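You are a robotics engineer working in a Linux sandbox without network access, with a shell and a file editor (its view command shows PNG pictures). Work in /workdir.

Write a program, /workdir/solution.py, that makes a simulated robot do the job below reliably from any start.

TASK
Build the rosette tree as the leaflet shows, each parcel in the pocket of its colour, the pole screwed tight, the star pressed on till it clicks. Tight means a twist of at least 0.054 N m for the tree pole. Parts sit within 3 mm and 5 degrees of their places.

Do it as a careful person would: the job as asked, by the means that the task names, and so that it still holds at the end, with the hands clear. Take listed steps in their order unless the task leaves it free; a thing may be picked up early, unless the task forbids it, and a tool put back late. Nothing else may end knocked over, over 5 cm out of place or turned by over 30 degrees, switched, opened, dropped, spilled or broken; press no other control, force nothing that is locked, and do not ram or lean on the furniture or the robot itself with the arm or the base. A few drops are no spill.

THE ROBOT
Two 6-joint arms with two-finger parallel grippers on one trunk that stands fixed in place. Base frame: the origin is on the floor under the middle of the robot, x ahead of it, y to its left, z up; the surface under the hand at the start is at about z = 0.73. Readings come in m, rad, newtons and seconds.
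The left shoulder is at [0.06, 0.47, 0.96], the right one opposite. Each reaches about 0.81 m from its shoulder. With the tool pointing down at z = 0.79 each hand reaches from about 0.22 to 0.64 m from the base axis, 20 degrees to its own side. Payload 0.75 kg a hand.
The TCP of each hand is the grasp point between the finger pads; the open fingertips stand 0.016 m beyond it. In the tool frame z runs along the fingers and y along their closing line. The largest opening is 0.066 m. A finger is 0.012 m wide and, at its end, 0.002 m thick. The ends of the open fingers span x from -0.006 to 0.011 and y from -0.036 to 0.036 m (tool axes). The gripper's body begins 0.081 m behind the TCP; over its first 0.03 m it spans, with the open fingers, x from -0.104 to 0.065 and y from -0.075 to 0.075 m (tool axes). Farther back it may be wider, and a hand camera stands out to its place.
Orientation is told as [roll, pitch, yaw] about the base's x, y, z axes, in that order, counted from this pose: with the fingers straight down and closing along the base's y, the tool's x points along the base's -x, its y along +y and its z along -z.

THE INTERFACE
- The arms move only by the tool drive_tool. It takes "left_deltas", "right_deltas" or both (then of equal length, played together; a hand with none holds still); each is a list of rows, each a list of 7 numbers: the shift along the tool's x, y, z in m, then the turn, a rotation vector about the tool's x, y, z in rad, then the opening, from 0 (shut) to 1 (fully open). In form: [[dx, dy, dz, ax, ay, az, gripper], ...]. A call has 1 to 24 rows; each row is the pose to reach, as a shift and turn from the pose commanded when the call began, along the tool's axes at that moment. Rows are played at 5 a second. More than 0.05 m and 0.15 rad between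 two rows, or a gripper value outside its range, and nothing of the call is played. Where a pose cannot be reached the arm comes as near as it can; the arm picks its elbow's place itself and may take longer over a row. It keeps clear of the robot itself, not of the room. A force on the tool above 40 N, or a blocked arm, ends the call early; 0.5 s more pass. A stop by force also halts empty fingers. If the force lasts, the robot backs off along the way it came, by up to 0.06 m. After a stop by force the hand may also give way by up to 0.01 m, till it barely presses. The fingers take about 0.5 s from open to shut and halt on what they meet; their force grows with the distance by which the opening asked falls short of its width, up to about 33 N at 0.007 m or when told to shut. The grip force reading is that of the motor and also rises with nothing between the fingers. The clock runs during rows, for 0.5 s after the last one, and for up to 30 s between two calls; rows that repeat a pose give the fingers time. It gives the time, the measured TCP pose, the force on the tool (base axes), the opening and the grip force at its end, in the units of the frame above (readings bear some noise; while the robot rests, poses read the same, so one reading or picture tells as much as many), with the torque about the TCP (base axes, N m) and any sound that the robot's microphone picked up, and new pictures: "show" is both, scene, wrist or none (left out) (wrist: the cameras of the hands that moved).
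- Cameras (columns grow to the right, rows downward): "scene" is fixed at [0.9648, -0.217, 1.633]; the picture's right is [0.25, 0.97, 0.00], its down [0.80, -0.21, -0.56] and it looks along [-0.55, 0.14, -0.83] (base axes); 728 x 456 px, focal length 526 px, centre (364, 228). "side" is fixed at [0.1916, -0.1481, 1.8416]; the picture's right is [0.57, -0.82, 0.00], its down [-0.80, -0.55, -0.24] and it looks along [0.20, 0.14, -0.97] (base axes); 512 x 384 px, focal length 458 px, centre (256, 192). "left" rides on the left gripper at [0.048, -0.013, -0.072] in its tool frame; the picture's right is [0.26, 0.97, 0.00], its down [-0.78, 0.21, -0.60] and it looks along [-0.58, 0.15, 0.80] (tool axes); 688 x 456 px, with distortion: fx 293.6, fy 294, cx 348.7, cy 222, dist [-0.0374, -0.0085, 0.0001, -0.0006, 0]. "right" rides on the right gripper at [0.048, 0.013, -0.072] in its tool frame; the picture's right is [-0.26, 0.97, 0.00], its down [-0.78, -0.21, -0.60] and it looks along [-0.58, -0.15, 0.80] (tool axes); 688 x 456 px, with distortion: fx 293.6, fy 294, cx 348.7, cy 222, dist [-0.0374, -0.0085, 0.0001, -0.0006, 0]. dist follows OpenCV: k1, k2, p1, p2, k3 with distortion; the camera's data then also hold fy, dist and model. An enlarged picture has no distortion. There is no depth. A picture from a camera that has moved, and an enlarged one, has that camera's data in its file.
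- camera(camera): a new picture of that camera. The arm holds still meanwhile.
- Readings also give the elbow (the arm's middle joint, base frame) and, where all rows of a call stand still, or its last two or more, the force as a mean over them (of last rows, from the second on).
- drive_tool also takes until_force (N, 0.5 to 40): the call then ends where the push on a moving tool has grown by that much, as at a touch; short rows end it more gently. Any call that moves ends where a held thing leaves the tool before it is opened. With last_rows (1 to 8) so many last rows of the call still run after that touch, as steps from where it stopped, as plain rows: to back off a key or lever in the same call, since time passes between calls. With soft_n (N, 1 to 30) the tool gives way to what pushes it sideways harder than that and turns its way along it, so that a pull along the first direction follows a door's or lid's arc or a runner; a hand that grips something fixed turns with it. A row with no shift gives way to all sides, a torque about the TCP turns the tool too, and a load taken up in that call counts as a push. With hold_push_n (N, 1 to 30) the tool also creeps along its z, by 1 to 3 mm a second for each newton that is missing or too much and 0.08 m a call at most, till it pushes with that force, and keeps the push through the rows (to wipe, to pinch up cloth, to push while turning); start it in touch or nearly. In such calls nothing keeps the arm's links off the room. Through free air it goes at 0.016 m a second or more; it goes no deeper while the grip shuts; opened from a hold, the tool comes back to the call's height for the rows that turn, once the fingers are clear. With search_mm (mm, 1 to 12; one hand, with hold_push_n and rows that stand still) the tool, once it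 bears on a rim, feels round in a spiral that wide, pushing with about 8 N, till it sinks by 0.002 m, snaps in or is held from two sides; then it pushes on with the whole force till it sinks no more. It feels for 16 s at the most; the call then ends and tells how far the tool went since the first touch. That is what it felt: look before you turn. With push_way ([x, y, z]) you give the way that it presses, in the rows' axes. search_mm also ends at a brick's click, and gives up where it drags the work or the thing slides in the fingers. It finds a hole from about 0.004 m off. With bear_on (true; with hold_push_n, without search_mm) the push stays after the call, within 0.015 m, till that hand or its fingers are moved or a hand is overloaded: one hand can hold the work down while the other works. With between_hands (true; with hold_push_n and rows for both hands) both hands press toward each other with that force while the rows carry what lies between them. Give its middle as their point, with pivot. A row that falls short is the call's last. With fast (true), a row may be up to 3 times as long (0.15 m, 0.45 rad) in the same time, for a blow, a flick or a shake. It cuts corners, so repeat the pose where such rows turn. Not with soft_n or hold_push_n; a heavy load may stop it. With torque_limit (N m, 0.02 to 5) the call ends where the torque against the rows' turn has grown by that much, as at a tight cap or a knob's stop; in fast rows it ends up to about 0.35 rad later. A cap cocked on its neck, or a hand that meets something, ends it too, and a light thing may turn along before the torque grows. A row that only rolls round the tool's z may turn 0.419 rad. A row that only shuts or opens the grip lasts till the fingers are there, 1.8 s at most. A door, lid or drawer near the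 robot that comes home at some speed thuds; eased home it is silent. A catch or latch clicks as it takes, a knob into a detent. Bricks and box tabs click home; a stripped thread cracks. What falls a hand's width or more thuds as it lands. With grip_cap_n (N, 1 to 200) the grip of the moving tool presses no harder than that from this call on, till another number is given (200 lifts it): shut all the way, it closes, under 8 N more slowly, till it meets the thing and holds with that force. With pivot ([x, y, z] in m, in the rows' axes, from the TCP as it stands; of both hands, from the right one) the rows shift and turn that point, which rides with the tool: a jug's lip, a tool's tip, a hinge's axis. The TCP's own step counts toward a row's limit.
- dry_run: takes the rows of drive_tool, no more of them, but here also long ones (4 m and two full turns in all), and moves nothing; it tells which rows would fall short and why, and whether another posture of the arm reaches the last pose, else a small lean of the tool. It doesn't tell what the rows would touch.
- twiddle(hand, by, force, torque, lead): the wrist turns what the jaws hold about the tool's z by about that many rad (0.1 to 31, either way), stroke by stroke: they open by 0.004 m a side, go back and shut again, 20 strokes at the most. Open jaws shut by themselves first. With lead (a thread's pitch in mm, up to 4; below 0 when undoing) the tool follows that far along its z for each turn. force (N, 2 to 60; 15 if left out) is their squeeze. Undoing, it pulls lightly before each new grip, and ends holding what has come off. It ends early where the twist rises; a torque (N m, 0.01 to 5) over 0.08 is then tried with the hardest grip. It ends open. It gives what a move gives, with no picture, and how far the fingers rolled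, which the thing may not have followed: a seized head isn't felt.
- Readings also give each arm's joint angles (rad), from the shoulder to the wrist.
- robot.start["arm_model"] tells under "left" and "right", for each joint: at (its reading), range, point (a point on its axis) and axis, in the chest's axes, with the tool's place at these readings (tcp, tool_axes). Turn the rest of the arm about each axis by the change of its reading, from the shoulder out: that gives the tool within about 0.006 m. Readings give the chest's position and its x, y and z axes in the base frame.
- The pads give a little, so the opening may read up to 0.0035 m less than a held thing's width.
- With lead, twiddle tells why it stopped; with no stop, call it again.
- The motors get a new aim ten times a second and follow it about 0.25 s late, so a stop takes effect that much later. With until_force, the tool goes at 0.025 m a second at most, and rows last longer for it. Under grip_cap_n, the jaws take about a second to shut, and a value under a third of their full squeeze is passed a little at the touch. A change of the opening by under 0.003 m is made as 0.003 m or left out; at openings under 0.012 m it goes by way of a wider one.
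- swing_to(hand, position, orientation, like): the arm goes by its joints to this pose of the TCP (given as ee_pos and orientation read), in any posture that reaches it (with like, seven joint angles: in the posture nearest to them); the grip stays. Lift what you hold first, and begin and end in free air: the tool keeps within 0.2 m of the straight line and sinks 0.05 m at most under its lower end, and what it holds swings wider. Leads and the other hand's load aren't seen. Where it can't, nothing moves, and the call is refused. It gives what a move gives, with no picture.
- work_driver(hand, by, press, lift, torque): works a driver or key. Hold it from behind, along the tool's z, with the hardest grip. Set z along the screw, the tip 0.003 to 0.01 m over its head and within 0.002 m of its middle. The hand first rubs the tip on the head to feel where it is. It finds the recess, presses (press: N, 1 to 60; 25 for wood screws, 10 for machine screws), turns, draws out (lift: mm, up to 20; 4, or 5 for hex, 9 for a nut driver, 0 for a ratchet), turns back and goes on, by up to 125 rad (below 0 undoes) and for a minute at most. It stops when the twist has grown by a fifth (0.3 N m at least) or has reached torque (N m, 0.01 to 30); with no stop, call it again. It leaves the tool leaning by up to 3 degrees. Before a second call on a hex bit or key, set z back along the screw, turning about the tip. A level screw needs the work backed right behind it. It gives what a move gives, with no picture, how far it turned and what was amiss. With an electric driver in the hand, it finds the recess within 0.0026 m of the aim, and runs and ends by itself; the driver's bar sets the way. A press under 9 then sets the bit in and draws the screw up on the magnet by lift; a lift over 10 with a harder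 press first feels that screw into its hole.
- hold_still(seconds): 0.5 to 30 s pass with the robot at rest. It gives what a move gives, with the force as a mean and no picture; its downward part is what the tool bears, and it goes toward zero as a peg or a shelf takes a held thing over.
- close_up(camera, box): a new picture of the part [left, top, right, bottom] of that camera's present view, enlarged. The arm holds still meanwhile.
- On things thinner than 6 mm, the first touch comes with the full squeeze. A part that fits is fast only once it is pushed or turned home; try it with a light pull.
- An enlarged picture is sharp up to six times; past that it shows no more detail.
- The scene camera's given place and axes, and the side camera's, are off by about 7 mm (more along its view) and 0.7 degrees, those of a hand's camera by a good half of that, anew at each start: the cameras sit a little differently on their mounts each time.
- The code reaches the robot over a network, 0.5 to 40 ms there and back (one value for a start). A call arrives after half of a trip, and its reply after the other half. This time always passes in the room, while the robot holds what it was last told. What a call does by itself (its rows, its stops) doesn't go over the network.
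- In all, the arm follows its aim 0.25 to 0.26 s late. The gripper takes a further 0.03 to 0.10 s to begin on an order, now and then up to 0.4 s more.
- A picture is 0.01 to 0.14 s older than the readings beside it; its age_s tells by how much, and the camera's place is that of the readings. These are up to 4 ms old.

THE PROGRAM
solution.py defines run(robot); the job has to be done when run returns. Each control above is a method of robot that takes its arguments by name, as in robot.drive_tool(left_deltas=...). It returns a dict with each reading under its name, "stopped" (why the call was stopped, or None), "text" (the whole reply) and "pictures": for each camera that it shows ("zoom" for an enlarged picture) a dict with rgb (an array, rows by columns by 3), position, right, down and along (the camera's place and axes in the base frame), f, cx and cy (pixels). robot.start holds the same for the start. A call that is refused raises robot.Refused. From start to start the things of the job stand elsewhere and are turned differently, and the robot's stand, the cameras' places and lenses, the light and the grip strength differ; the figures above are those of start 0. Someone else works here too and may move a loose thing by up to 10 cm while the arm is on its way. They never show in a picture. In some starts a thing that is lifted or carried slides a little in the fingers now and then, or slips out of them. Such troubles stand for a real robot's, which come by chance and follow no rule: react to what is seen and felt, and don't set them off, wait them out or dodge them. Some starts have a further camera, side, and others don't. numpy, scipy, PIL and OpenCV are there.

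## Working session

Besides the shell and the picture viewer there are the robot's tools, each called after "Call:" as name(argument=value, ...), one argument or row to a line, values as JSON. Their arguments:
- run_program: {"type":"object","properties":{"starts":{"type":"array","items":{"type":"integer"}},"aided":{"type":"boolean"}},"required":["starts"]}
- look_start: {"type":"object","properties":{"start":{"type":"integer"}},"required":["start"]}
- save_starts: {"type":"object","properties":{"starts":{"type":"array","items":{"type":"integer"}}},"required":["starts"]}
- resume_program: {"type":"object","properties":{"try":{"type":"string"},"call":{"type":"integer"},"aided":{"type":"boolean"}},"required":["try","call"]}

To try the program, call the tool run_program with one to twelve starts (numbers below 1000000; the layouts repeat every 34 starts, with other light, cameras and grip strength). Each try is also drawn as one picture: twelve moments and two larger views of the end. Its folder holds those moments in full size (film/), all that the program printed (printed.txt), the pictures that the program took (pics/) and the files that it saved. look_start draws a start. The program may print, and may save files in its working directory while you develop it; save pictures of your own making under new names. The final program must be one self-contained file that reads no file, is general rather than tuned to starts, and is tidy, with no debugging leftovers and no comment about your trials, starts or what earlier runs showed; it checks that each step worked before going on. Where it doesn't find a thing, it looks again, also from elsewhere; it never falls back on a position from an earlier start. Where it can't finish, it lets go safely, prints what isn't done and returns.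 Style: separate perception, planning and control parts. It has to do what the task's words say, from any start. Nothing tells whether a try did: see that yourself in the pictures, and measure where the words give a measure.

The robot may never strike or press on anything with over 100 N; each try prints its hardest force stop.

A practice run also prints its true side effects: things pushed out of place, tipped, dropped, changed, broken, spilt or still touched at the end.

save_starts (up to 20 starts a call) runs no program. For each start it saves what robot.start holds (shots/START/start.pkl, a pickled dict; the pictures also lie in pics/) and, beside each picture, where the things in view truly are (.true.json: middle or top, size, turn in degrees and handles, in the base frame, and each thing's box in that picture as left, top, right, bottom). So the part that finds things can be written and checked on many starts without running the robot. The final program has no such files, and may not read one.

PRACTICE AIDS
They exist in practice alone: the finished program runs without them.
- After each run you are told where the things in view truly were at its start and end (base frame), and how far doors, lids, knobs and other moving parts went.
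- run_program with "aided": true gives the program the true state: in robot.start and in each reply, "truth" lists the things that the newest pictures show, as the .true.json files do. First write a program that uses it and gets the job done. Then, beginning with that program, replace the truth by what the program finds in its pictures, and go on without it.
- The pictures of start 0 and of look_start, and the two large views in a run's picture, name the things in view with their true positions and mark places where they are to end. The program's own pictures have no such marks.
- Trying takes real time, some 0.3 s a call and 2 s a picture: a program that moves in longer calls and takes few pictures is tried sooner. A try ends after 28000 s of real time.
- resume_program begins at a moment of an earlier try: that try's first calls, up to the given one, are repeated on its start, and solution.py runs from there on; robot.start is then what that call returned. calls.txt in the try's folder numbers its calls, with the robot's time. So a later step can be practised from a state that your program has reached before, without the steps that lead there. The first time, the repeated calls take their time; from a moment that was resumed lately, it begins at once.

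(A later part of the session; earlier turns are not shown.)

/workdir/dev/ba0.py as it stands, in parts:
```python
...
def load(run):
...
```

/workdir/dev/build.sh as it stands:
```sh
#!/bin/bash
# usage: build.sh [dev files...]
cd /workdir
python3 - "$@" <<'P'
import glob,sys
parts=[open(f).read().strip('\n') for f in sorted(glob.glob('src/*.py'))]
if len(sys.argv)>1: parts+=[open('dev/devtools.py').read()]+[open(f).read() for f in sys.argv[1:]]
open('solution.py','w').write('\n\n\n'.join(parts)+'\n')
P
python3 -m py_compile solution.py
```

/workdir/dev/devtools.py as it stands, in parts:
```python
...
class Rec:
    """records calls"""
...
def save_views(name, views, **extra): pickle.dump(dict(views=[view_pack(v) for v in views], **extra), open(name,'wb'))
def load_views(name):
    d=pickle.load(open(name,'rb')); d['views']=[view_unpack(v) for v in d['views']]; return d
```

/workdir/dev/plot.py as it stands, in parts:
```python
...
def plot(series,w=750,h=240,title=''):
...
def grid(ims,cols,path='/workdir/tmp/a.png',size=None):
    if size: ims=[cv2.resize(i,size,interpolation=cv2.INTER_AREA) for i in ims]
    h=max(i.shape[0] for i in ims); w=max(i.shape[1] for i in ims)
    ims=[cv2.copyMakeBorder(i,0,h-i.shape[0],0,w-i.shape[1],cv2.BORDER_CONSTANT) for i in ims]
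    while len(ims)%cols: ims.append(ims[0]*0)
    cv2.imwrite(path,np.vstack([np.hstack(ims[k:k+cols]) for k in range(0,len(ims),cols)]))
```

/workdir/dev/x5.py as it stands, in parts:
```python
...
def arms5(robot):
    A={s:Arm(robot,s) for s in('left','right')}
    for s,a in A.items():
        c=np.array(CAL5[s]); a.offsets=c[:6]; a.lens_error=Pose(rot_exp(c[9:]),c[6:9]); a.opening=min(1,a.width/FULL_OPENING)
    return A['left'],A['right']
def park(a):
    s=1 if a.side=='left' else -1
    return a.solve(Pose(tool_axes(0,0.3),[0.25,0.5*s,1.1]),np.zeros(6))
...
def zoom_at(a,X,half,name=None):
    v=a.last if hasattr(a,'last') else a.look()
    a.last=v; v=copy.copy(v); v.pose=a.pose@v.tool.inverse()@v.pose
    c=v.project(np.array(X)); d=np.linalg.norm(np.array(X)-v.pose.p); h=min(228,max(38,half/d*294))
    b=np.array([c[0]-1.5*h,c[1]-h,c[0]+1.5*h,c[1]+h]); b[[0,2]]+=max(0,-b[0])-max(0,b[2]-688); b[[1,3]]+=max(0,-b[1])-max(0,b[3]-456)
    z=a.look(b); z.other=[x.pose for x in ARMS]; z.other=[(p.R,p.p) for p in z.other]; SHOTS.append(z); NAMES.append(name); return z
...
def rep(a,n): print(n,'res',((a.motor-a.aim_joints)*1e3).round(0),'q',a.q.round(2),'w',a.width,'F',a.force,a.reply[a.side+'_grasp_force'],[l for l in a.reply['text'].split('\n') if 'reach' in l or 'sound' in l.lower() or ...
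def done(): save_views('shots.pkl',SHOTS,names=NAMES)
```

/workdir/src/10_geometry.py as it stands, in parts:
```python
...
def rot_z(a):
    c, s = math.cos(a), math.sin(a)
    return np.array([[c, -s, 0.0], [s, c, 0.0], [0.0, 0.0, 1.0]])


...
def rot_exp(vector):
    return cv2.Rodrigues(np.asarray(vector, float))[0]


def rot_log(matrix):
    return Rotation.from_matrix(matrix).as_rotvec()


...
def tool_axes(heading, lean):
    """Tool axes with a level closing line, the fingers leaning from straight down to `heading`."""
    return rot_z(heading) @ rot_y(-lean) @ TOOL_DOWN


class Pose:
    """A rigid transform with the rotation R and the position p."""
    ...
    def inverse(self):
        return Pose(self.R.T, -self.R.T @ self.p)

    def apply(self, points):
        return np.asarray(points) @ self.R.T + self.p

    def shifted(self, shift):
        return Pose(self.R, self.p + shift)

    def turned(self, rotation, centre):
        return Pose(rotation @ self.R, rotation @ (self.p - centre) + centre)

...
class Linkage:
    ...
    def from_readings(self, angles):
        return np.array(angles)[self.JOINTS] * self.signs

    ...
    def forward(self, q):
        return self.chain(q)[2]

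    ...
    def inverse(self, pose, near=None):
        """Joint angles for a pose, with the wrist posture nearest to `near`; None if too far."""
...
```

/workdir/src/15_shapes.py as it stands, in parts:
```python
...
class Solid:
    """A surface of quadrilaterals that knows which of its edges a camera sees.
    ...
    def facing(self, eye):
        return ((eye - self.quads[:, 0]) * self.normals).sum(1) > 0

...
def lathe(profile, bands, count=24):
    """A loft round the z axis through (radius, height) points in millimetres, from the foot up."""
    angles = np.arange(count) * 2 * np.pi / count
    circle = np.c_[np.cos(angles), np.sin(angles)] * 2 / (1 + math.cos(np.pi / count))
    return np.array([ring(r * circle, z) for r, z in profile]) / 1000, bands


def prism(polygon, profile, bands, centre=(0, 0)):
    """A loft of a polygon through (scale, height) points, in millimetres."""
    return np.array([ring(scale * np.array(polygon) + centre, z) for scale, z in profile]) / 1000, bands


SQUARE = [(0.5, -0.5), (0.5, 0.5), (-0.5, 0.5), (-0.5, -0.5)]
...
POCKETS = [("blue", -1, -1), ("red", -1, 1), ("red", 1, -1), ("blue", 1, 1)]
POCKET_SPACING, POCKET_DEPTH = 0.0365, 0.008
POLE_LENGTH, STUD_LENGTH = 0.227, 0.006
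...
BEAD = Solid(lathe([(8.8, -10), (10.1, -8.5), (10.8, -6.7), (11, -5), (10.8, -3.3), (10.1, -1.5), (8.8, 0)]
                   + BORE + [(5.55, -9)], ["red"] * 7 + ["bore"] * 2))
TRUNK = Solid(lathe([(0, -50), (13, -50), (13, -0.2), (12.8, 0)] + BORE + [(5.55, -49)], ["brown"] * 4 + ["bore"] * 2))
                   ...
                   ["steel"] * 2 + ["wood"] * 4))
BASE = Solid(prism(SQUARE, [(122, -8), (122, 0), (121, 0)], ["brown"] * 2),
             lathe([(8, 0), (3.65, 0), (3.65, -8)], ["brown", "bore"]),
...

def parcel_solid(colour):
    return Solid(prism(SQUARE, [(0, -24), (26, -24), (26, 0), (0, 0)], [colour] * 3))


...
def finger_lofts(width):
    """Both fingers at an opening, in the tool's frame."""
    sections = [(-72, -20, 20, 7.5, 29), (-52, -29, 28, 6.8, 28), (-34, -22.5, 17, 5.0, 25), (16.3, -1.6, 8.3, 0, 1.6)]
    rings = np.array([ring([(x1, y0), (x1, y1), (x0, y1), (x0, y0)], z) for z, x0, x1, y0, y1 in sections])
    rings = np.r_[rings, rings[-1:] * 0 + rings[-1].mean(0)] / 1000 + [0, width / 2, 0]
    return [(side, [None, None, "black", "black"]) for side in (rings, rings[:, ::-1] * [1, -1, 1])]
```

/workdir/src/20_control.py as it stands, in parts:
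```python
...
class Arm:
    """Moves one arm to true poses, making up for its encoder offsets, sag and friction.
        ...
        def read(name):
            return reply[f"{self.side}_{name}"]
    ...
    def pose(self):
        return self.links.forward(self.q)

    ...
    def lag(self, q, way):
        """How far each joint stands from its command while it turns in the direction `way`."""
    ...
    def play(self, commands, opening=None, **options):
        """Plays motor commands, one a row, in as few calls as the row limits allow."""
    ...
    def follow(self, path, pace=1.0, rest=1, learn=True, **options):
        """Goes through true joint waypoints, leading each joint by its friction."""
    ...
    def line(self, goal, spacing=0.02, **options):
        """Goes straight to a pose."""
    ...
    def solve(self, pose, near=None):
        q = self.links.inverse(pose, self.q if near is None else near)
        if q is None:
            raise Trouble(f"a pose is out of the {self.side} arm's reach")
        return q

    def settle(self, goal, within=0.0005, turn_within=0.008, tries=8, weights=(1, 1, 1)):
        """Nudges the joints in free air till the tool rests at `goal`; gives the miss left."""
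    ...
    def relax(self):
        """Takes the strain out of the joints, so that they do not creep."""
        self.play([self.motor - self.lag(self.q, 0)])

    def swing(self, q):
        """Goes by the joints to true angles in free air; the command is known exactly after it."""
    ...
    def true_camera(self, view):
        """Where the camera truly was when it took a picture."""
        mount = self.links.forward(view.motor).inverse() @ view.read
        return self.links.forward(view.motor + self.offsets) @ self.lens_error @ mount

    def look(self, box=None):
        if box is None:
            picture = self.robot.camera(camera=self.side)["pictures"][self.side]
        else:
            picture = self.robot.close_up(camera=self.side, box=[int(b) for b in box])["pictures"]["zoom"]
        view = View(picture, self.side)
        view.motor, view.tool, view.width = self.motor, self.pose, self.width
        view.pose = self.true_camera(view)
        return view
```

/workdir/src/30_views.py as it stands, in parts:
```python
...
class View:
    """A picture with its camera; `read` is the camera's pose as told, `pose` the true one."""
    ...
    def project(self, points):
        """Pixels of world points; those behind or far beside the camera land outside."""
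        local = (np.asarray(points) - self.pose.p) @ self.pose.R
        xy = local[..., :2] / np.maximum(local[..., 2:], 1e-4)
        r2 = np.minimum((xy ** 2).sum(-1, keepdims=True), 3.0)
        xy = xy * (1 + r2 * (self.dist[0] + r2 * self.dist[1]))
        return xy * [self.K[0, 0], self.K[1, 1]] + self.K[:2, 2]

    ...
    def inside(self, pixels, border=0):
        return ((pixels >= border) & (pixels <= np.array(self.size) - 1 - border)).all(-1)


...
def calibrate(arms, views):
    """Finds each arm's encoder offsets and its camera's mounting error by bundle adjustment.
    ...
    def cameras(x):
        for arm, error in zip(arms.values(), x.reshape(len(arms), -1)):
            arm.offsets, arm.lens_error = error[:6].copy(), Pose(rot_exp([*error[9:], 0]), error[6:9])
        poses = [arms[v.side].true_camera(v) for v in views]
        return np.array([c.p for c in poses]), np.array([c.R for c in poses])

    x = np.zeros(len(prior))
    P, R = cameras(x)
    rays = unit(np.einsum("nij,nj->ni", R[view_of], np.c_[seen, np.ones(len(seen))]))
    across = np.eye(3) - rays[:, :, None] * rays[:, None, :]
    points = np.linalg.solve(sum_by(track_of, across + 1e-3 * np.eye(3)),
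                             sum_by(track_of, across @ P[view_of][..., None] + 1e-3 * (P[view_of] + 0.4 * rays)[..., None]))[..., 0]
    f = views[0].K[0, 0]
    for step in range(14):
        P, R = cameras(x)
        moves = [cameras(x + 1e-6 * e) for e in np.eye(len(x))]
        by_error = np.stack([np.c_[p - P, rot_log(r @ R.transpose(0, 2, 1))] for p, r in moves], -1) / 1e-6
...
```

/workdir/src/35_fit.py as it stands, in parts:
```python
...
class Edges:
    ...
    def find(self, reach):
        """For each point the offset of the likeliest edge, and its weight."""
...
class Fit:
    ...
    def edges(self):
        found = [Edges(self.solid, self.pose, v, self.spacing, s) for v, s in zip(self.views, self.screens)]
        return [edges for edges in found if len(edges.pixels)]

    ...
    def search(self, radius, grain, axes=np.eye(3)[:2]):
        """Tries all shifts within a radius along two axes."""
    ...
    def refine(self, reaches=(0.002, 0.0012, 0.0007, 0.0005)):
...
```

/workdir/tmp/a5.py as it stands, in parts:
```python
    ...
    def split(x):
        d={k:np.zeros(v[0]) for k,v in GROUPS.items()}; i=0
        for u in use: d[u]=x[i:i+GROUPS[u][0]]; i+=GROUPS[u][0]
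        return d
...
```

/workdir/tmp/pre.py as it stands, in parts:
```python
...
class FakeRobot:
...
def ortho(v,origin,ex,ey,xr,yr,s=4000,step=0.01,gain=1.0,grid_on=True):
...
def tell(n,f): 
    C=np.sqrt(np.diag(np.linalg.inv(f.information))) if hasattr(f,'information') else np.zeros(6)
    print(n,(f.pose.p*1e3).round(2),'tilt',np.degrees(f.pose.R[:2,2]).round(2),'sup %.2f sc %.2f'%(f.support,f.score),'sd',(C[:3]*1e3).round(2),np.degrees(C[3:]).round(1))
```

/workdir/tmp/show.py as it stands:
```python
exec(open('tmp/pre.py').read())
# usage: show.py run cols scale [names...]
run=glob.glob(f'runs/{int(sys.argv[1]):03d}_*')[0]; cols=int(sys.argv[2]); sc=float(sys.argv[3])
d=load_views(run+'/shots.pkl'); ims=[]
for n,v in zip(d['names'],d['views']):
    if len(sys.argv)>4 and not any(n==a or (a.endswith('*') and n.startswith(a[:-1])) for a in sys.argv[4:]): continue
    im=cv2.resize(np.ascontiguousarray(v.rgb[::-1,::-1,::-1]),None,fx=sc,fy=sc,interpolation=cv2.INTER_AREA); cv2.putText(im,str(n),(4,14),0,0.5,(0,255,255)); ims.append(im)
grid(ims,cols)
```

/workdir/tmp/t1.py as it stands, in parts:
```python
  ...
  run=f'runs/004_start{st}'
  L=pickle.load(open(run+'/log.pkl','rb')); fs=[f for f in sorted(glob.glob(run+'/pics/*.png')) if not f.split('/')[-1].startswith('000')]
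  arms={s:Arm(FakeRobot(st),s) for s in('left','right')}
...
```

View /workdir/tmp/a.png

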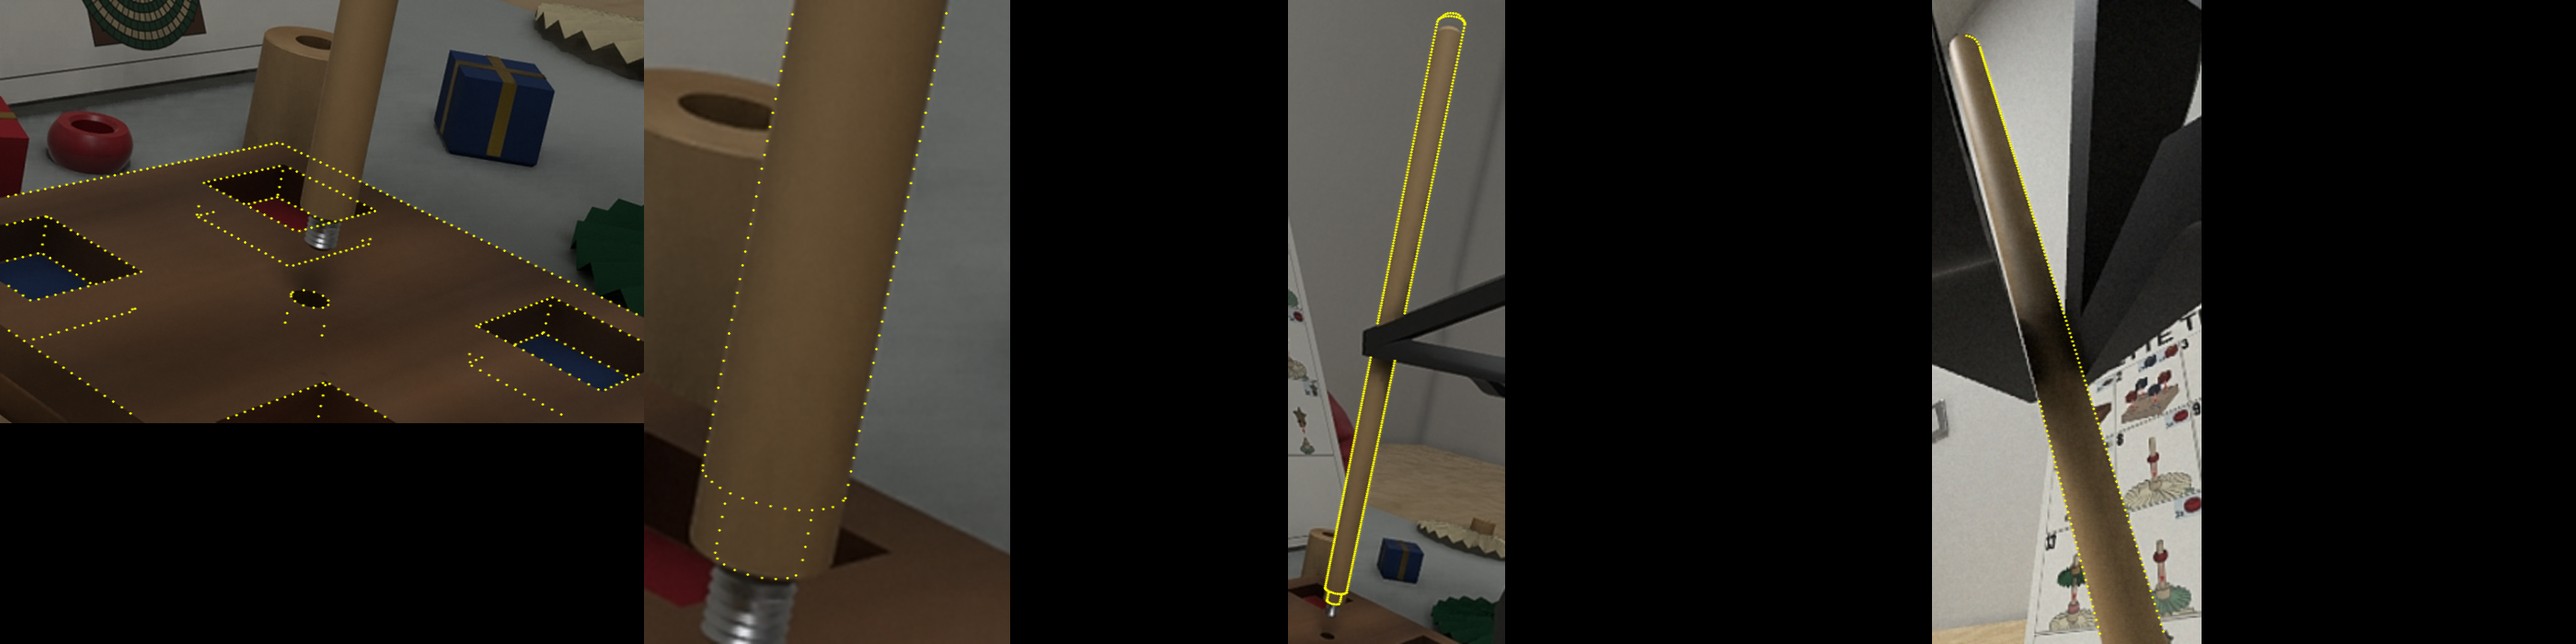

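```bash
cd /workdir && python3 - <<'E'
s=open('src/15_shapes.py').read()
old=s[s.index("BASE = Solid("):s.index("def parcel_solid")]
new='''

def base_solid(size=122, pocket=27.4, spacing=36.5, depth=8, hole=3.65):
    lofts = [prism(SQUARE, [(size, -8), (size, 0), (size - 1, 0)], ["brown"] * 2),
             lathe([(8, 0), (hole, 0), (hole, -depth)], ["brown", "bore"])]
    for colour, *corner in POCKETS:
        rings, bands = prism(SQUARE, [(size / 2, 0), (pocket, 0), (pocket, -depth), (0, -depth)],
                             ["brown", "brown", colour], spacing * np.array(corner))
        rings[0, :, :2] += (size / 4 - spacing) * np.array(corner) / 1000
        lofts.append((rings, bands))
    return Solid(*lofts)


BASE = base_solid()


'''
s=s.replace(old,new)
open('src/15_shapes.py','w').write(s)
s=open('src/20_control.py').read()
s=s.replace("""        view.pose = self.true_camera(view)
        return view""","""        view.pose = self.true_camera(view)
        view.screens = [(Solid(*finger_lofts(self.width + 0.001)), view.tool)]
        return view""")
open('src/20_control.py','w').write(s)
E
cat >> dev/x5.py <<'E'
def resumed(robot,cap=None,shut=()):
    robot=Rec(robot); robot.start=dict(robot.start)
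    global ARMS
    for k in('arm_model','chest position'):
        if k not in robot.start: robot.start[k]=MODEL5[k]
    ARMS=arms5(robot)
    for a in ARMS:
        if a.side in shut: a.opening=0
        a.swing(a.q-a.lag(a.q,0))
    return robot,*ARMS
def about(a,centre,angle,dz=0.0,**kw):
    s=a.pose; n=int(abs(angle)/0.1)+1; path=[a.q]
    for k in range(1,n+1): path.append(a.solve(s.turned(rot_z(angle*k/n),centre).shifted([0,0,dz*k/n]),path[-1]))
    a.follow(path[1:],**kw)
E
python3 - <<'E' >> dev/x5.py
import pickle
s=pickle.load(open('/workdir/shots/5/start.pkl','rb')); print('MODEL5=',repr({k:s[k] for k in('arm_model','chest position')}))
E
cat > dev/e7.py <<'E'
def run(robot):
    print([k for k in robot.start])
    robot,l,r=resumed(robot,shut=['right']); rep(r,'start')
    H=np.array([0.4734,-0.0638,0.758]); T=H+[0.0002,0,0.1226]
    R=rot_exp([0.0077,-0.0066,0])@r.pose.R
    def P(dz): return Pose(R,T+[0,0,dz]-R@np.array([0.0035,0,0.008]))
    def snap(n):
        zoom_at(l,H+[0,0,0.008],0.012,n); print(n,((r.pose.apply([0.0035,0,0.008])-T)*1e3).round(1),r.force,r.reply['right_ft_torque'],[x for x in r.reply['text'].split('\n') if not x.startswith(('left','right','chest','t:'))])
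    r.line(P(0.004)); print(r.settle(P(0.004))); snap('hover')
    for dz in (0,-0.003,-0.006):
        r.line(P(dz),rest=2); snap('down%g'%dz)
    about(r,H,0.6,pace=0.5); snap('ccw')
    for k in range(3):
        about(r,H,-0.4,pace=0.5); snap('cw%d'%k)
    done()
E
tail -3 runs/008_start5/calls.txt; dev/build.sh dev/x5.py dev/e7.py
```

```text
36 36.3 s close_up
37 36.3 s close_up
38 36.4 s camera
```

Call:
resume_program(
  try="008_start5",
  call=38,
)

```text
start 5: the program ran to its end; ended at 57 s after 22 calls; force stops 0; side effects: tr pole is still touched; picture: runs/009_start5/film.png
truly, at the start (base frame, m): red toy parcel middle [0.36, -0.136, 0.751], turned 157.0 degrees; blue toy parcel middle [0.276, 0.049, 0.751], turned -32.0 degrees; red toy parcel middle [0.569, -0.052, 0.751], turned -116.0 degrees; blue toy parcel middle [0.545, -0.234, 0.751], turned 135.0 degrees; tree trunk middle [0.567, 0.004, 0.764], turned -104.0 degrees; giant green rosette middle [0.532, 0.202, 0.751], turned -90.0 degrees; red spacer bead middle [0.443, 0.367, 0.735], turned 123.0 degrees; huge cream rosette middle [0.571, -0.416, 0.749], turned -99.0 degrees; red spacer bead middle [0.367, 0.095, 0.744], turned 81.0 degrees; large green rosette middle [0.442, -0.217, 0.75], turned -90.0 degrees; red spacer bead middle [0.251, 0.173, 0.744], turned -5.0 degrees; medium cream rosette middle [0.442, 0.09, 0.75], turned -90.0 degrees; red spacer bead middle [0.256, -0.035, 0.744], turned -129.0 degrees; small green rosette middle [0.395, -0.4, 0.75], turned 68.0 degrees; red spacer bead middle [0.302, -0.008, 0.744], turned -50.0 degrees; little cream rosette middle [0.328, 0.219, 0.749], turned 49.0 degrees
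truly, at the end (base frame, m): red toy parcel middle [0.36, -0.136, 0.751], turned 157.0 degrees; blue toy parcel middle [0.276, 0.049, 0.751], turned -32.0 degrees; red toy parcel middle [0.569, -0.052, 0.751], turned -116.0 degrees; blue toy parcel middle [0.545, -0.234, 0.751], turned 135.0 degrees; tree trunk middle [0.567, 0.004, 0.764], turned -104.0 degrees; giant green rosette middle [0.532, 0.202, 0.751], turned -90.0 degrees; red spacer bead middle [0.443, 0.367, 0.735], turned 123.0 degrees; huge cream rosette middle [0.571, -0.416, 0.749], turned -99.0 degrees; red spacer bead middle [0.367, 0.095, 0.744], turned 81.0 degrees; large green rosette middle [0.442, -0.217, 0.75], turned -90.0 degrees; red spacer bead middle [0.251, 0.173, 0.744], turned -5.0 degrees; medium cream rosette middle [0.442, 0.09, 0.75], turned -90.0 degrees; red spacer bead middle [0.256, -0.035, 0.744], turned -129.0 degrees; small green rosette middle [0.395, -0.4, 0.75], turned 68.0 degrees; red spacer bead middle [0.302, -0.008, 0.744], turned -50.0 degrees; little cream rosette middle [0.328, 0.219, 0.749], turned 49.0 degrees
['stopped', 'text', 't', 'left_ee_pos', 'left_orientation', 'left_force', 'left_ft_torque', 'left_grip_width', 'left_grasp_force', 'left_joint angles', 'left_elbow', 'right_ee_pos', 'right_orientation', 'right_force', 'right_ft_torque', 'right_grip_width', 'right_grasp_force', 'right_joint angles', 'right_elbow', 'chest position', 'chest axes', 'taken', 'pictures', 'arm_model']
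start res [-0. 24.  3.  0.  2. -1.] q [ 0.79  0.55  2.    0.05 -0.81 -0.03] w 0.0089 F [ 1.6  0.6 -0.1] 16.6 []
0.0004020065251661081
hover [-0.3 -0.2  4.3] [-1.6 -3.2 -0.1] [-0.26, 0.28, 0.05] []
down0 [-0.4 -0.   2.2] [-3.9 -4.   6.9] [-0.2, 0.29, -0.07] []
down-0.003 [-0.   0.3  2.2] [-8.  -7.2  9.4] [-0.08, 0.05, -0.1] []
down-0.006 [0.6 0.6 2. ] [-5.6 -6.6  9.8] [-0.21, 0.12, 0.0] []
ccw [-1.2  1.4  1.9] [-10.8  -4.3   7.2] [-0.18, 0.01, -0.24] []
cw0 [-0.2  2.   2.2] [ 9.5  5.2 -9.9] [0.22, -0.16, 0.15] []
cw1 [-0.3  0.7  2. ] [-4.2 -8.4  6.9] [-0.08, 0.25, 0.13] []
cw2 [-0.5 -0.1  1.8] [ -4.1 -11.7   6.2] [0.02, 0.15, 0.24] []
```

```bash
cd /workdir && python3 tmp/show.py 9 4 0.53
```

```text
(no output)
```

View /workdir/tmp/a.png

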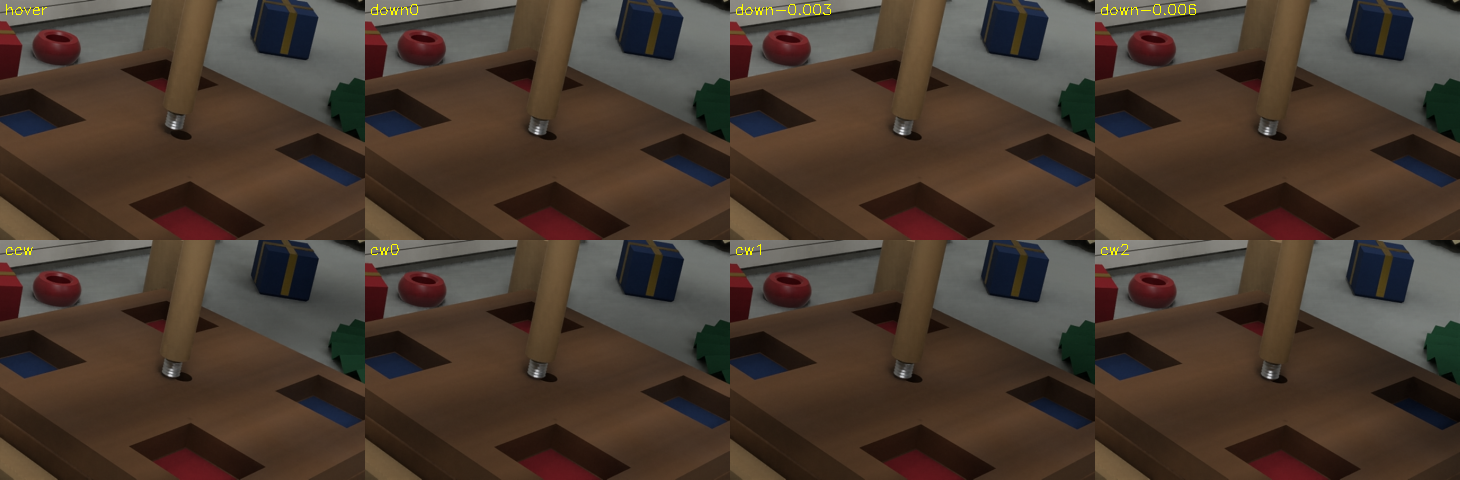

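```bash
cd /workdir && cat >> tmp/pre.py <<'E'
def big_set(st):
    fn=f'/workdir/tmp/big{st}.pkl'
    if os.path.exists(fn): return load_views(fn)
    run=f'/workdir/runs/004_start{st}'
    L=pickle.load(open(run+'/log.pkl','rb')); fs=[f for f in sorted(glob.glob(run+'/pics/*.png')) if not f.split('/')[-1].startswith('000')]
    arms={s:Arm(FakeRobot(st),s) for s in('left','right')}; views=[]
    for r,f in zip([r for r in L if r['tag']=='pic'],fs):
        v=View(dict(r['pic'],rgb=cv2.imread(f)[...,::-1]),r['cam']); v.motor=arms[v.side].links.from_readings(r['q']); v.width=0.066; views.append(v)
    pts,m=calibrate(arms,views[::2])
    for v in views: v.pose=arms[v.side].true_camera(v); v.tool=arms[v.side].links.forward(v.motor+arms[v.side].offsets)
    save_views(fn,views,pts=pts,cal={s:np.r_[a.offsets,a.lens_error.p,rot_log(a.lens_error.R)] for s,a in arms.items()}); return load_views(fn)
def solve_dims(make,x0,groups,reach=0.0008,sp=0.001,S=[.01,.01,.01,.1,.1,.1],rounds=4,free=None):
    """groups: list of (views, pose). Gauss-Newton on the dimensions with a pose per group."""
    x=np.array(x0,float); poses=[p for _,p in groups]; free=range(len(x)) if free is None else free
    for it in range(rounds):
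        solid=make(*x); H=np.eye(len(x))*1.0; g=np.zeros(len(x)); alts=[make(*(x+0.01*np.eye(len(x))[k])) for k in range(len(x))]
        for gi,(vs,_) in enumerate(groups):
            f=Fit(solid,vs,poses[gi],S,sp).refine((2*reach,reach,reach)); poses[gi]=f.pose; Js=[];ms=[];ws=[]
            for e in f.edges():
                off,st=e.find(reach); v=e.view
                # nearest model edge for each point
                A,B=[v.project(f.pose.apply(solid.edges[:,k])) for k in(0,1)]; d=B-A
                t=np.clip(((e.pixels[:,None]-A)*d).sum(2)/((d*d).sum(1)+1e-9),0,1); dist=np.linalg.norm(A+t[...,None]*d-e.pixels[:,None],axis=2)
                front=solid.facing(f.pose.inverse().apply(v.pose.p))[solid.sides].sum(1); dist[:,~((front==1)|(solid.sharp&(front==2)))]=1e9
                w=dist.argmin(1); t=t[np.arange(len(w)),w][:,None]
                def px(s): return v.project(f.pose.apply(s.edges[w,0]*(1-t)+s.edges[w,1]*t))
                Jx=np.stack([((px(a)-px(solid))*e.normals).sum(1)/0.01*(k in free) for k,a in enumerate(alts)],1)
                Js.append(np.c_[np.einsum("nij,nj->ni",e.by_pose,e.normals),Jx]/e.scale[:,None]); m=off/e.scale; ms.append(m)
                ws.append(st*e.weights/np.hypot(0.0002,1/e.scale)**2/(1+(m/np.maximum(0.4*reach,0.7/e.scale))**2)**2)
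            J=np.concatenate(Js);m=np.concatenate(ms);w=np.concatenate(ws); N=J.T@(w[:,None]*J); b=J.T@(w*m); Ci=np.linalg.inv(N[:6,:6]+f.prior)
            H+=N[6:,6:]-N[6:,:6]@Ci@N[:6,6:]; g+=b[6:]-N[6:,:6]@Ci@b[:6]
        x+=np.linalg.solve(H,g)
    print('dims',x.round(2),'sd',np.sqrt(np.diag(np.linalg.inv(H))).round(2),[(p.p*1e3).round(1) for p in poses]); return x,poses
E
cat > tmp/t3.py <<'E'
exec(open('tmp/pre.py').read())
for st,c in ((5,[0.473,-0.0635]),(0,[0.53,-0.045]),(8,None)):
    d=big_set(st); V=d['views']
    if st!=5:
        # find by colour
        ims=[ortho(v,[0,0,0.76],[1,0,0],[0,1,0],(0.3,0.7),(-0.3,0.2),500,grid_on=False) for v in V]
        m=np.median(ims,0).astype(float); br=((m[...,2]>1.35*m[...,1])&(m[...,1]>1.15*m[...,0])).astype(np.float32); s=cv2.blur(br,(60,60)); y,x=np.unravel_index(s.argmax(),s.shape); c=[0.3+x/500,-0.3+y/500]
    c=np.r_[c,0.759]; vs=[v for v in V if v.inside(v.project(c),60)]; vs=sorted(vs,key=lambda v:np.linalg.norm(v.pose.p-c))[:24]
    f=Fit(BASE,vs[:6],Pose(None,c),[.01,.01,.005,.03,.03,.03],0.004).search(0.015,0.0015).refine((0.004,0.002,0.001)); tell(str(st),f); print(len(vs),sum(v.side=='left' for v in vs))
    solve_dims(base_solid,[120,27,36,8,3.5],[(vs,f.pose)],0.001,0.003)
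E
python3 tmp/t3.py
```

```text
5 [471.86 -66.68 758.86] tilt [ 0.64 -0.15] sup 0.82 sc 0.56 sd [0.13 0.1  0.1 ] [0.1 0.1 0.1]
24 11
dims [120.    27.07  35.99   8.12   3.18] sd [0.08 0.06 0.03 0.07 0.16] [array([470.5, -66.7, 759.7])]
0 [526.57 -58.95 757.9 ] tilt [0.8  0.02] sup 0.86 sc 0.56 sd [0.2  0.12 0.15] [0.1 0.1 0.2]
24 11
dims [119.94  26.89  36.     7.77   3.09] sd [0.1  0.08 0.04 0.08 0.18] [array([525.4, -58.9, 758.8])]
8 [523.29  -8.34 758.3 ] tilt [0.68 0.27] sup 0.87 sc 0.57 sd [0.24 0.12 0.16] [0.1 0.1 0.2]
24 14
dims [120.02  26.72  36.03   7.65   3.06] sd [0.1  0.08 0.04 0.08 0.2 ] [array([522. ,  -8.7, 759. ])]
```

```bash
cd /workdir && sed -i 's/def base_solid(size=122, pocket=27.4, spacing=36.5, depth=8, hole=3.65)/def base_solid(size=120, pocket=27, spacing=36, depth=8, hole=3.5)/; s/POCKET_SPACING, POCKET_DEPTH = 0.0365/POCKET_SPACING, POCKET_DEPTH = 0.036/' src/15_shapes.py && cat > tmp/t3.py <<'E'
exec(open('tmp/pre.py').read())
for st,c in ((5,[470.5, -66.7, 759.7]),(0,[525.4, -58.9, 758.8]),(8,[522. ,  -8.7, 759. ])):
    d=big_set(st); V=d['views']; c=np.array(c)/1e3
    vs=[v for v in V if v.inside(v.project(c),60)]; vs=sorted(vs,key=lambda v:np.linalg.norm(v.pose.p-c))[:24]
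    f=Fit(BASE,vs,Pose(None,c),[.01,.01,.005,.03,.03,.03],0.004).refine((0.002,0.001)); tell(str(st),f)
    for v in vs[:10]:
        g=Fit(BASE,[v],f.pose,[.01,.01,.01,.03,.03,.03],0.002).refine((0.002,0.001,0.001)); print('  ',v.side[0],((g.pose.p-f.pose.p)*1e3).round(1),end='')
    print()
    # parcels against the truth
    T=json.load(open(f'shots/{st}/pics/000_scene.true.json'))['things']
    for t in T:
        sol={'parcel':parcel_solid('red'),'bead':BEAD,'trunk':TRUNK}.get(t['name'].split()[-1])
        if sol is None or t['tilt']>1: continue
        c=np.r_[t['centre'][:2],t['foot_top_z'][1]]; vs=[v for v in V if v.inside(v.project(c),30)]; vs=sorted(vs,key=lambda v:np.linalg.norm(v.pose.p-c))[:10]
        g=Fit(sol,vs,Pose(rot_z(np.radians(t['yaw'])),c),[.01,.01,.005,.01,.01,.05],0.002).search(0.012,0.001).refine((0.002,0.001,0.001)); print('   ',t['name'][-6:],c,((g.pose.p-c)*1e3).round(1),round(g.support,2))
d=load_views('runs/006_start5/geo.pkl'); V=dict(zip(d['names'],d['views']))
for n in('base','base_w','base2_w','cup_w'):
    f=Fit(BASE,[V[n]],Pose(None,[.472,-.065,.76]),[.01,.01,.005,.03,.03,.03],0.002).refine((0.003,0.002,0.001,0.0007)); tell(n,f)
d=load_views('runs/008_start5/shots.pkl'); V=dict(zip(d['names'],d['views']))
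f=Fit(BASE,[V['over_l'],V['over_l_wide']],Pose(None,[.472,-.065,.76]),[.01,.01,.005,.03,.03,.03],0.002).refine((0.003,0.002,0.001,0.0007)); tell('left',f)
E
python3 tmp/t3.py
```

```text
5 [470.51 -66.74 759.69] tilt [ 0.22 -0.13] sup 0.90 sc 0.00 sd [0.07 0.04 0.05] [0.1 0.  0. ]
   r [0.1 0.1 0. ]   l [ 0.3 -0.2  0.1]   r [-0.3  0.1  0.3]   l [-0.1 -0.3 -0.2]   r [ 0.2 -0.1  0.6]   r [-0.2 -0.1 -0. ]   l [-0.2 -0.1 -0.4]   r [-0.2 -0.1  0.5]   r [ 0.1  0.1 -0.3]   l [-0.2  0.1 -0.1]
    parcel [ 0.36  -0.136  0.763] [-2.7 -4.9 -0.6] 0.83
    parcel [0.276 0.049 0.763] [ 0.2 -3.8  0.3] 0.7
    parcel [ 0.569 -0.052  0.763] [-1.6 -8.3 -1.8] 0.76
    parcel [ 0.545 -0.234  0.763] [-5.7 -7.7 -0.7] 0.79
     trunk [0.567 0.004 0.789] [-0.7 -8.3 -1.6] 0.78
    r bead [0.443 0.367 0.74 ] [ 5.9 -6.3 -0.7] 0.71
    r bead [0.367 0.095 0.749] [ 1.3 -5.3 -0.8] 0.63
    r bead [0.251 0.173 0.749] [ 2.5 -3.4  0. ] 0.67
    r bead [ 0.256 -0.035  0.749] [-0.9 -3.1  0.5] 0.65
    r bead [ 0.302 -0.008  0.749] [-0.6 -4.1 -0.1] 0.63
0 [525.41 -58.93 758.77] tilt [ 0.35 -0.03] sup 0.92 sc 0.00 sd [0.09 0.04 0.06] [0.1 0.  0.1]
   r [-0.1  0.  -0.2]   l [-0.  -0.2  0. ]   l [ 0.1  0.2 -0.1]   r [ 0.2 -0.   0. ]   l [ 0.  -0.1 -0.3]   r [ 0.2 -0.3  0.4]   l [-0.  -0.  -0.1]   r [ 0.  -0.1 -0.2]   l [ 0.1  0.2 -0.1]   l [0.  0.2 0.2]
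    parcel [ 0.318 -0.072  0.763] [ 3.6  0.4 -1.3] 0.66
    parcel [ 0.427 -0.046  0.763] [ 3.6  0.7 -1.4] 0.85
    parcel [ 0.321 -0.022  0.763] [ 3.4  0.3 -1.2] 0.73
    parcel [ 0.343 -0.232  0.763] [ 4.8 -0.  -1.7] 0.72
     trunk [0.616 0.114 0.789] [ 3.1  1.2 -2.7] 0.83
    r bead [0.413 0.221 0.749] [ 2.9  0.4 -1.7] 0.7
    r bead [0.328 0.241 0.749] [ 2.8  0.2 -0.9] 0.72
    r bead [0.337 0.279 0.749] [ 2.6  0.1 -0.9] 0.7
    r bead [ 0.412 -0.005  0.749] [ 3.4  0.6 -1.5] 0.72
    r bead [ 0.386 -0.063  0.749] [ 3.6  0.5 -1.4] 0.69
8 [522.06  -8.69 759.01] tilt [0.3  0.05] sup 0.91 sc 0.00 sd [0.1  0.05 0.06] [0.1 0.  0.1]
   l [-0.2 -0.  -0. ]   r [-0.1 -0.  -0.1]   l [ 0.  -0.1  0.2]   l [ 0.4  0.2 -0.2]   l [0.1 0.4 0.2]   r [ 0.6 -0.1 -0.3]   l [-0.3  0.2  0.2]   r [ 0.8 -0.2 -0.4]   l [0.1 0.2 0.1]   r [ 0.2 -0.1  0.3]
    parcel [ 0.4   -0.055  0.763] [ 0.1  1.1 -1.1] 0.78
    parcel [0.314 0.113 0.763] [-0.2  0.9 -0.5] 0.68
    parcel [0.301 0.001 0.763] [ 0.1  0.8 -0.5] 0.72
    parcel [ 0.624 -0.02   0.763] [ 0.1  1.5 -2.5] 0.78
     trunk [0.576 0.132 0.789] [ 0.2  1.4 -2.6] 0.82
    r bead [0.37  0.238 0.749] [-0.4  0.9 -0.9] 0.66
    r bead [0.421 0.349 0.74 ] [-0.2  0.8 -1.5] 0.68
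    r bead [0.505 0.109 0.749] [ 0.1  1.  -2.2] 0.71
    r bead [0.346 0.057 0.749] [-0.   1.  -0.6] 0.66
base [471.19 -64.02 762.01] tilt [ 0.22 -0.18] sup 0.82 sc 0.00 sd [0.08 0.05 0.19] [0.2 0.1 0.1]
base_w [471.32 -64.1  763.  ] tilt [ 0.2  -0.17] sup 0.93 sc 0.00 sd [0.16 0.1  0.37] [0.3 0.2 0.1]
base2_w [470.9  -64.52 762.19] tilt [ 0.27 -0.15] sup 0.92 sc 0.00 sd [0.15 0.08 0.22] [0.2 0.2 0.1]
cup_w [470.95 -64.49 763.03] tilt [ 0.21 -0.3 ] sup 0.96 sc 0.00 sd [0.42 0.38 0.7 ] [0.3 0.3 0.2]
left [472.08 -65.41 759.62] tilt [ 0.14 -0.13] sup 0.85 sc 0.00 sd [0.32 0.43 0.24] [0.1 0.1 0.1]
```

```bash
cd /workdir && cat > dev/e8.py <<'E'
def run(robot):
    global ARMS
    robot=Rec(robot); l,r=ARMS=arms5(robot)
    l.swing(park(l)); r.swing(r.solve(Pose(tool_axes(0.6,0.5),[0.46,-0.1,0.85])))
    log=[]
    for j,way in((0,1),(1,1),(2,-1),(4,1),(1,-1)):
        r.relax(); c=r.aim_joints.copy(); w=np.eye(6)[j]*way
        c[j]=(r.motor-r.lag(r.q,w))[j]+way*0.004
        for k in range(36):
            if k<24: c=c+w*0.0005
            r.play([c]*(1 if k<12 else 3)); log.append((j,way,c.copy(),r.motor.copy(),r.reply['right_ee_pos'],r.reply['t'],r.force))
    pickle.dump(log,open('log.pkl','wb'))
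E
dev/build.sh dev/x5.py dev/e8.py
```

```text
(no output)
```

Call:
run_program(
  starts=[5],
)

```text
start 5: the program ran to its end; ended at 188 s after 187 calls; force stops 0; side effects: none; picture: runs/010_start5/film.png
truly, at the start (base frame, m): red toy parcel middle [0.36, -0.136, 0.751], turned 157.0 degrees; blue toy parcel middle [0.276, 0.049, 0.751], turned -32.0 degrees; red toy parcel middle [0.569, -0.052, 0.751], turned -116.0 degrees; blue toy parcel middle [0.545, -0.234, 0.751], turned 135.0 degrees; tree trunk middle [0.567, 0.004, 0.764], turned -104.0 degrees; giant green rosette middle [0.532, 0.202, 0.751], turned -90.0 degrees; red spacer bead middle [0.443, 0.367, 0.735], turned 123.0 degrees; huge cream rosette middle [0.571, -0.416, 0.749], turned -99.0 degrees; red spacer bead middle [0.367, 0.095, 0.744], turned 81.0 degrees; large green rosette middle [0.442, -0.217, 0.75], turned -90.0 degrees; red spacer bead middle [0.251, 0.173, 0.744], turned -5.0 degrees; medium cream rosette middle [0.442, 0.09, 0.75], turned -90.0 degrees; red spacer bead middle [0.256, -0.035, 0.744], turned -129.0 degrees; small green rosette middle [0.395, -0.4, 0.75], turned 68.0 degrees; red spacer bead middle [0.302, -0.008, 0.744], turned -50.0 degrees; little cream rosette middle [0.328, 0.219, 0.749], turned 49.0 degrees
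truly, at the end (base frame, m): red toy parcel middle [0.36, -0.136, 0.751], turned 157.0 degrees; blue toy parcel middle [0.276, 0.049, 0.751], turned -32.0 degrees; red toy parcel middle [0.569, -0.052, 0.751], turned -116.0 degrees; blue toy parcel middle [0.545, -0.234, 0.751], turned 135.0 degrees; tree trunk middle [0.567, 0.004, 0.764], turned -104.0 degrees; giant green rosette middle [0.532, 0.202, 0.751], turned -90.0 degrees; red spacer bead middle [0.443, 0.367, 0.735], turned 123.0 degrees; huge cream rosette middle [0.571, -0.416, 0.749], turned -99.0 degrees; red spacer bead middle [0.367, 0.095, 0.744], turned 81.0 degrees; large green rosette middle [0.442, -0.217, 0.75], turned -90.0 degrees; red spacer bead middle [0.251, 0.173, 0.744], turned -5.0 degrees; medium cream rosette middle [0.442, 0.09, 0.75], turned -90.0 degrees; red spacer bead middle [0.256, -0.035, 0.744], turned -129.0 degrees; small green rosette middle [0.395, -0.4, 0.75], turned 68.0 degrees; red spacer bead middle [0.302, -0.008, 0.744], turned -50.0 degrees; little cream rosette middle [0.328, 0.219, 0.749], turned 49.0 degrees
```

```bash
cd /workdir && cat > tmp/t3.py <<'E'
exec(open('tmp/pre.py').read())
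L=pickle.load(open(glob.glob('runs/010*')[0]+'/log.pkl','rb')); ims=[]
for b in range(5):
    S=L[36*b:36*b+36]; j=S[0][0]; c=np.array([s[2] for s in S]); m=np.array([s[3] for s in S]); p=np.array([s[4] for s in S])
    ims.append(plot([(c[:,j]-c[0,j])*1e3,(m[:,j]-m[0,j])*1e3],title=f'joint {j} way {S[0][1]} lag {(m[0,j]-c[0,j])*1e3:.1f}',w=700,h=200))
    ims.append(plot(list(((p-p[0])*1e3).T),title='ee xyz mm',w=700,h=200))
grid(ims,2)
E
python3 tmp/t3.py
```

```text
(no output)
```

View /workdir/tmp/a.png

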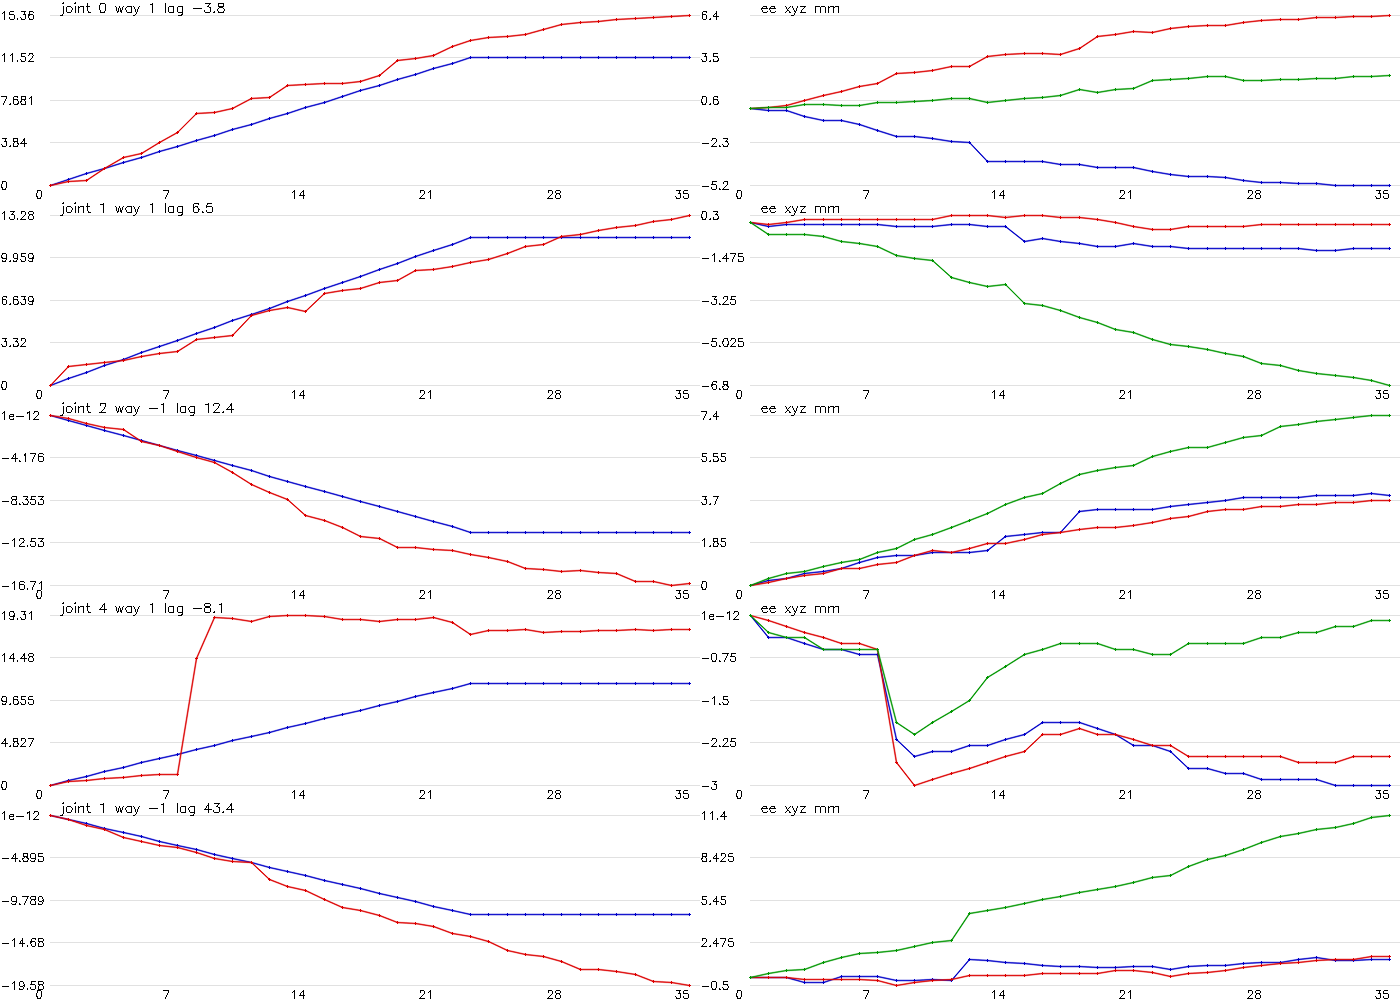

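```bash
cd /workdir && cat > tmp/t3.py <<'E'
exec(open('tmp/pre.py').read())
L=pickle.load(open(glob.glob('runs/010*')[0]+'/log.pkl','rb')); ims=[]
c=np.array([s[2] for s in L]); m=np.array([s[3] for s in L]); F=np.array([s[6] for s in L])
for j in range(6): ims.append(plot([(c[:,j]-c[0,j])*1e3,(m[:,j]-c[0,j])*1e3],title=f'joint {j}',w=1400,h=150))
ims.append(plot(list(F.T),title='F',w=1400,h=150))
grid(ims,1)
E
python3 tmp/t3.py
```

```text
(no output)
```

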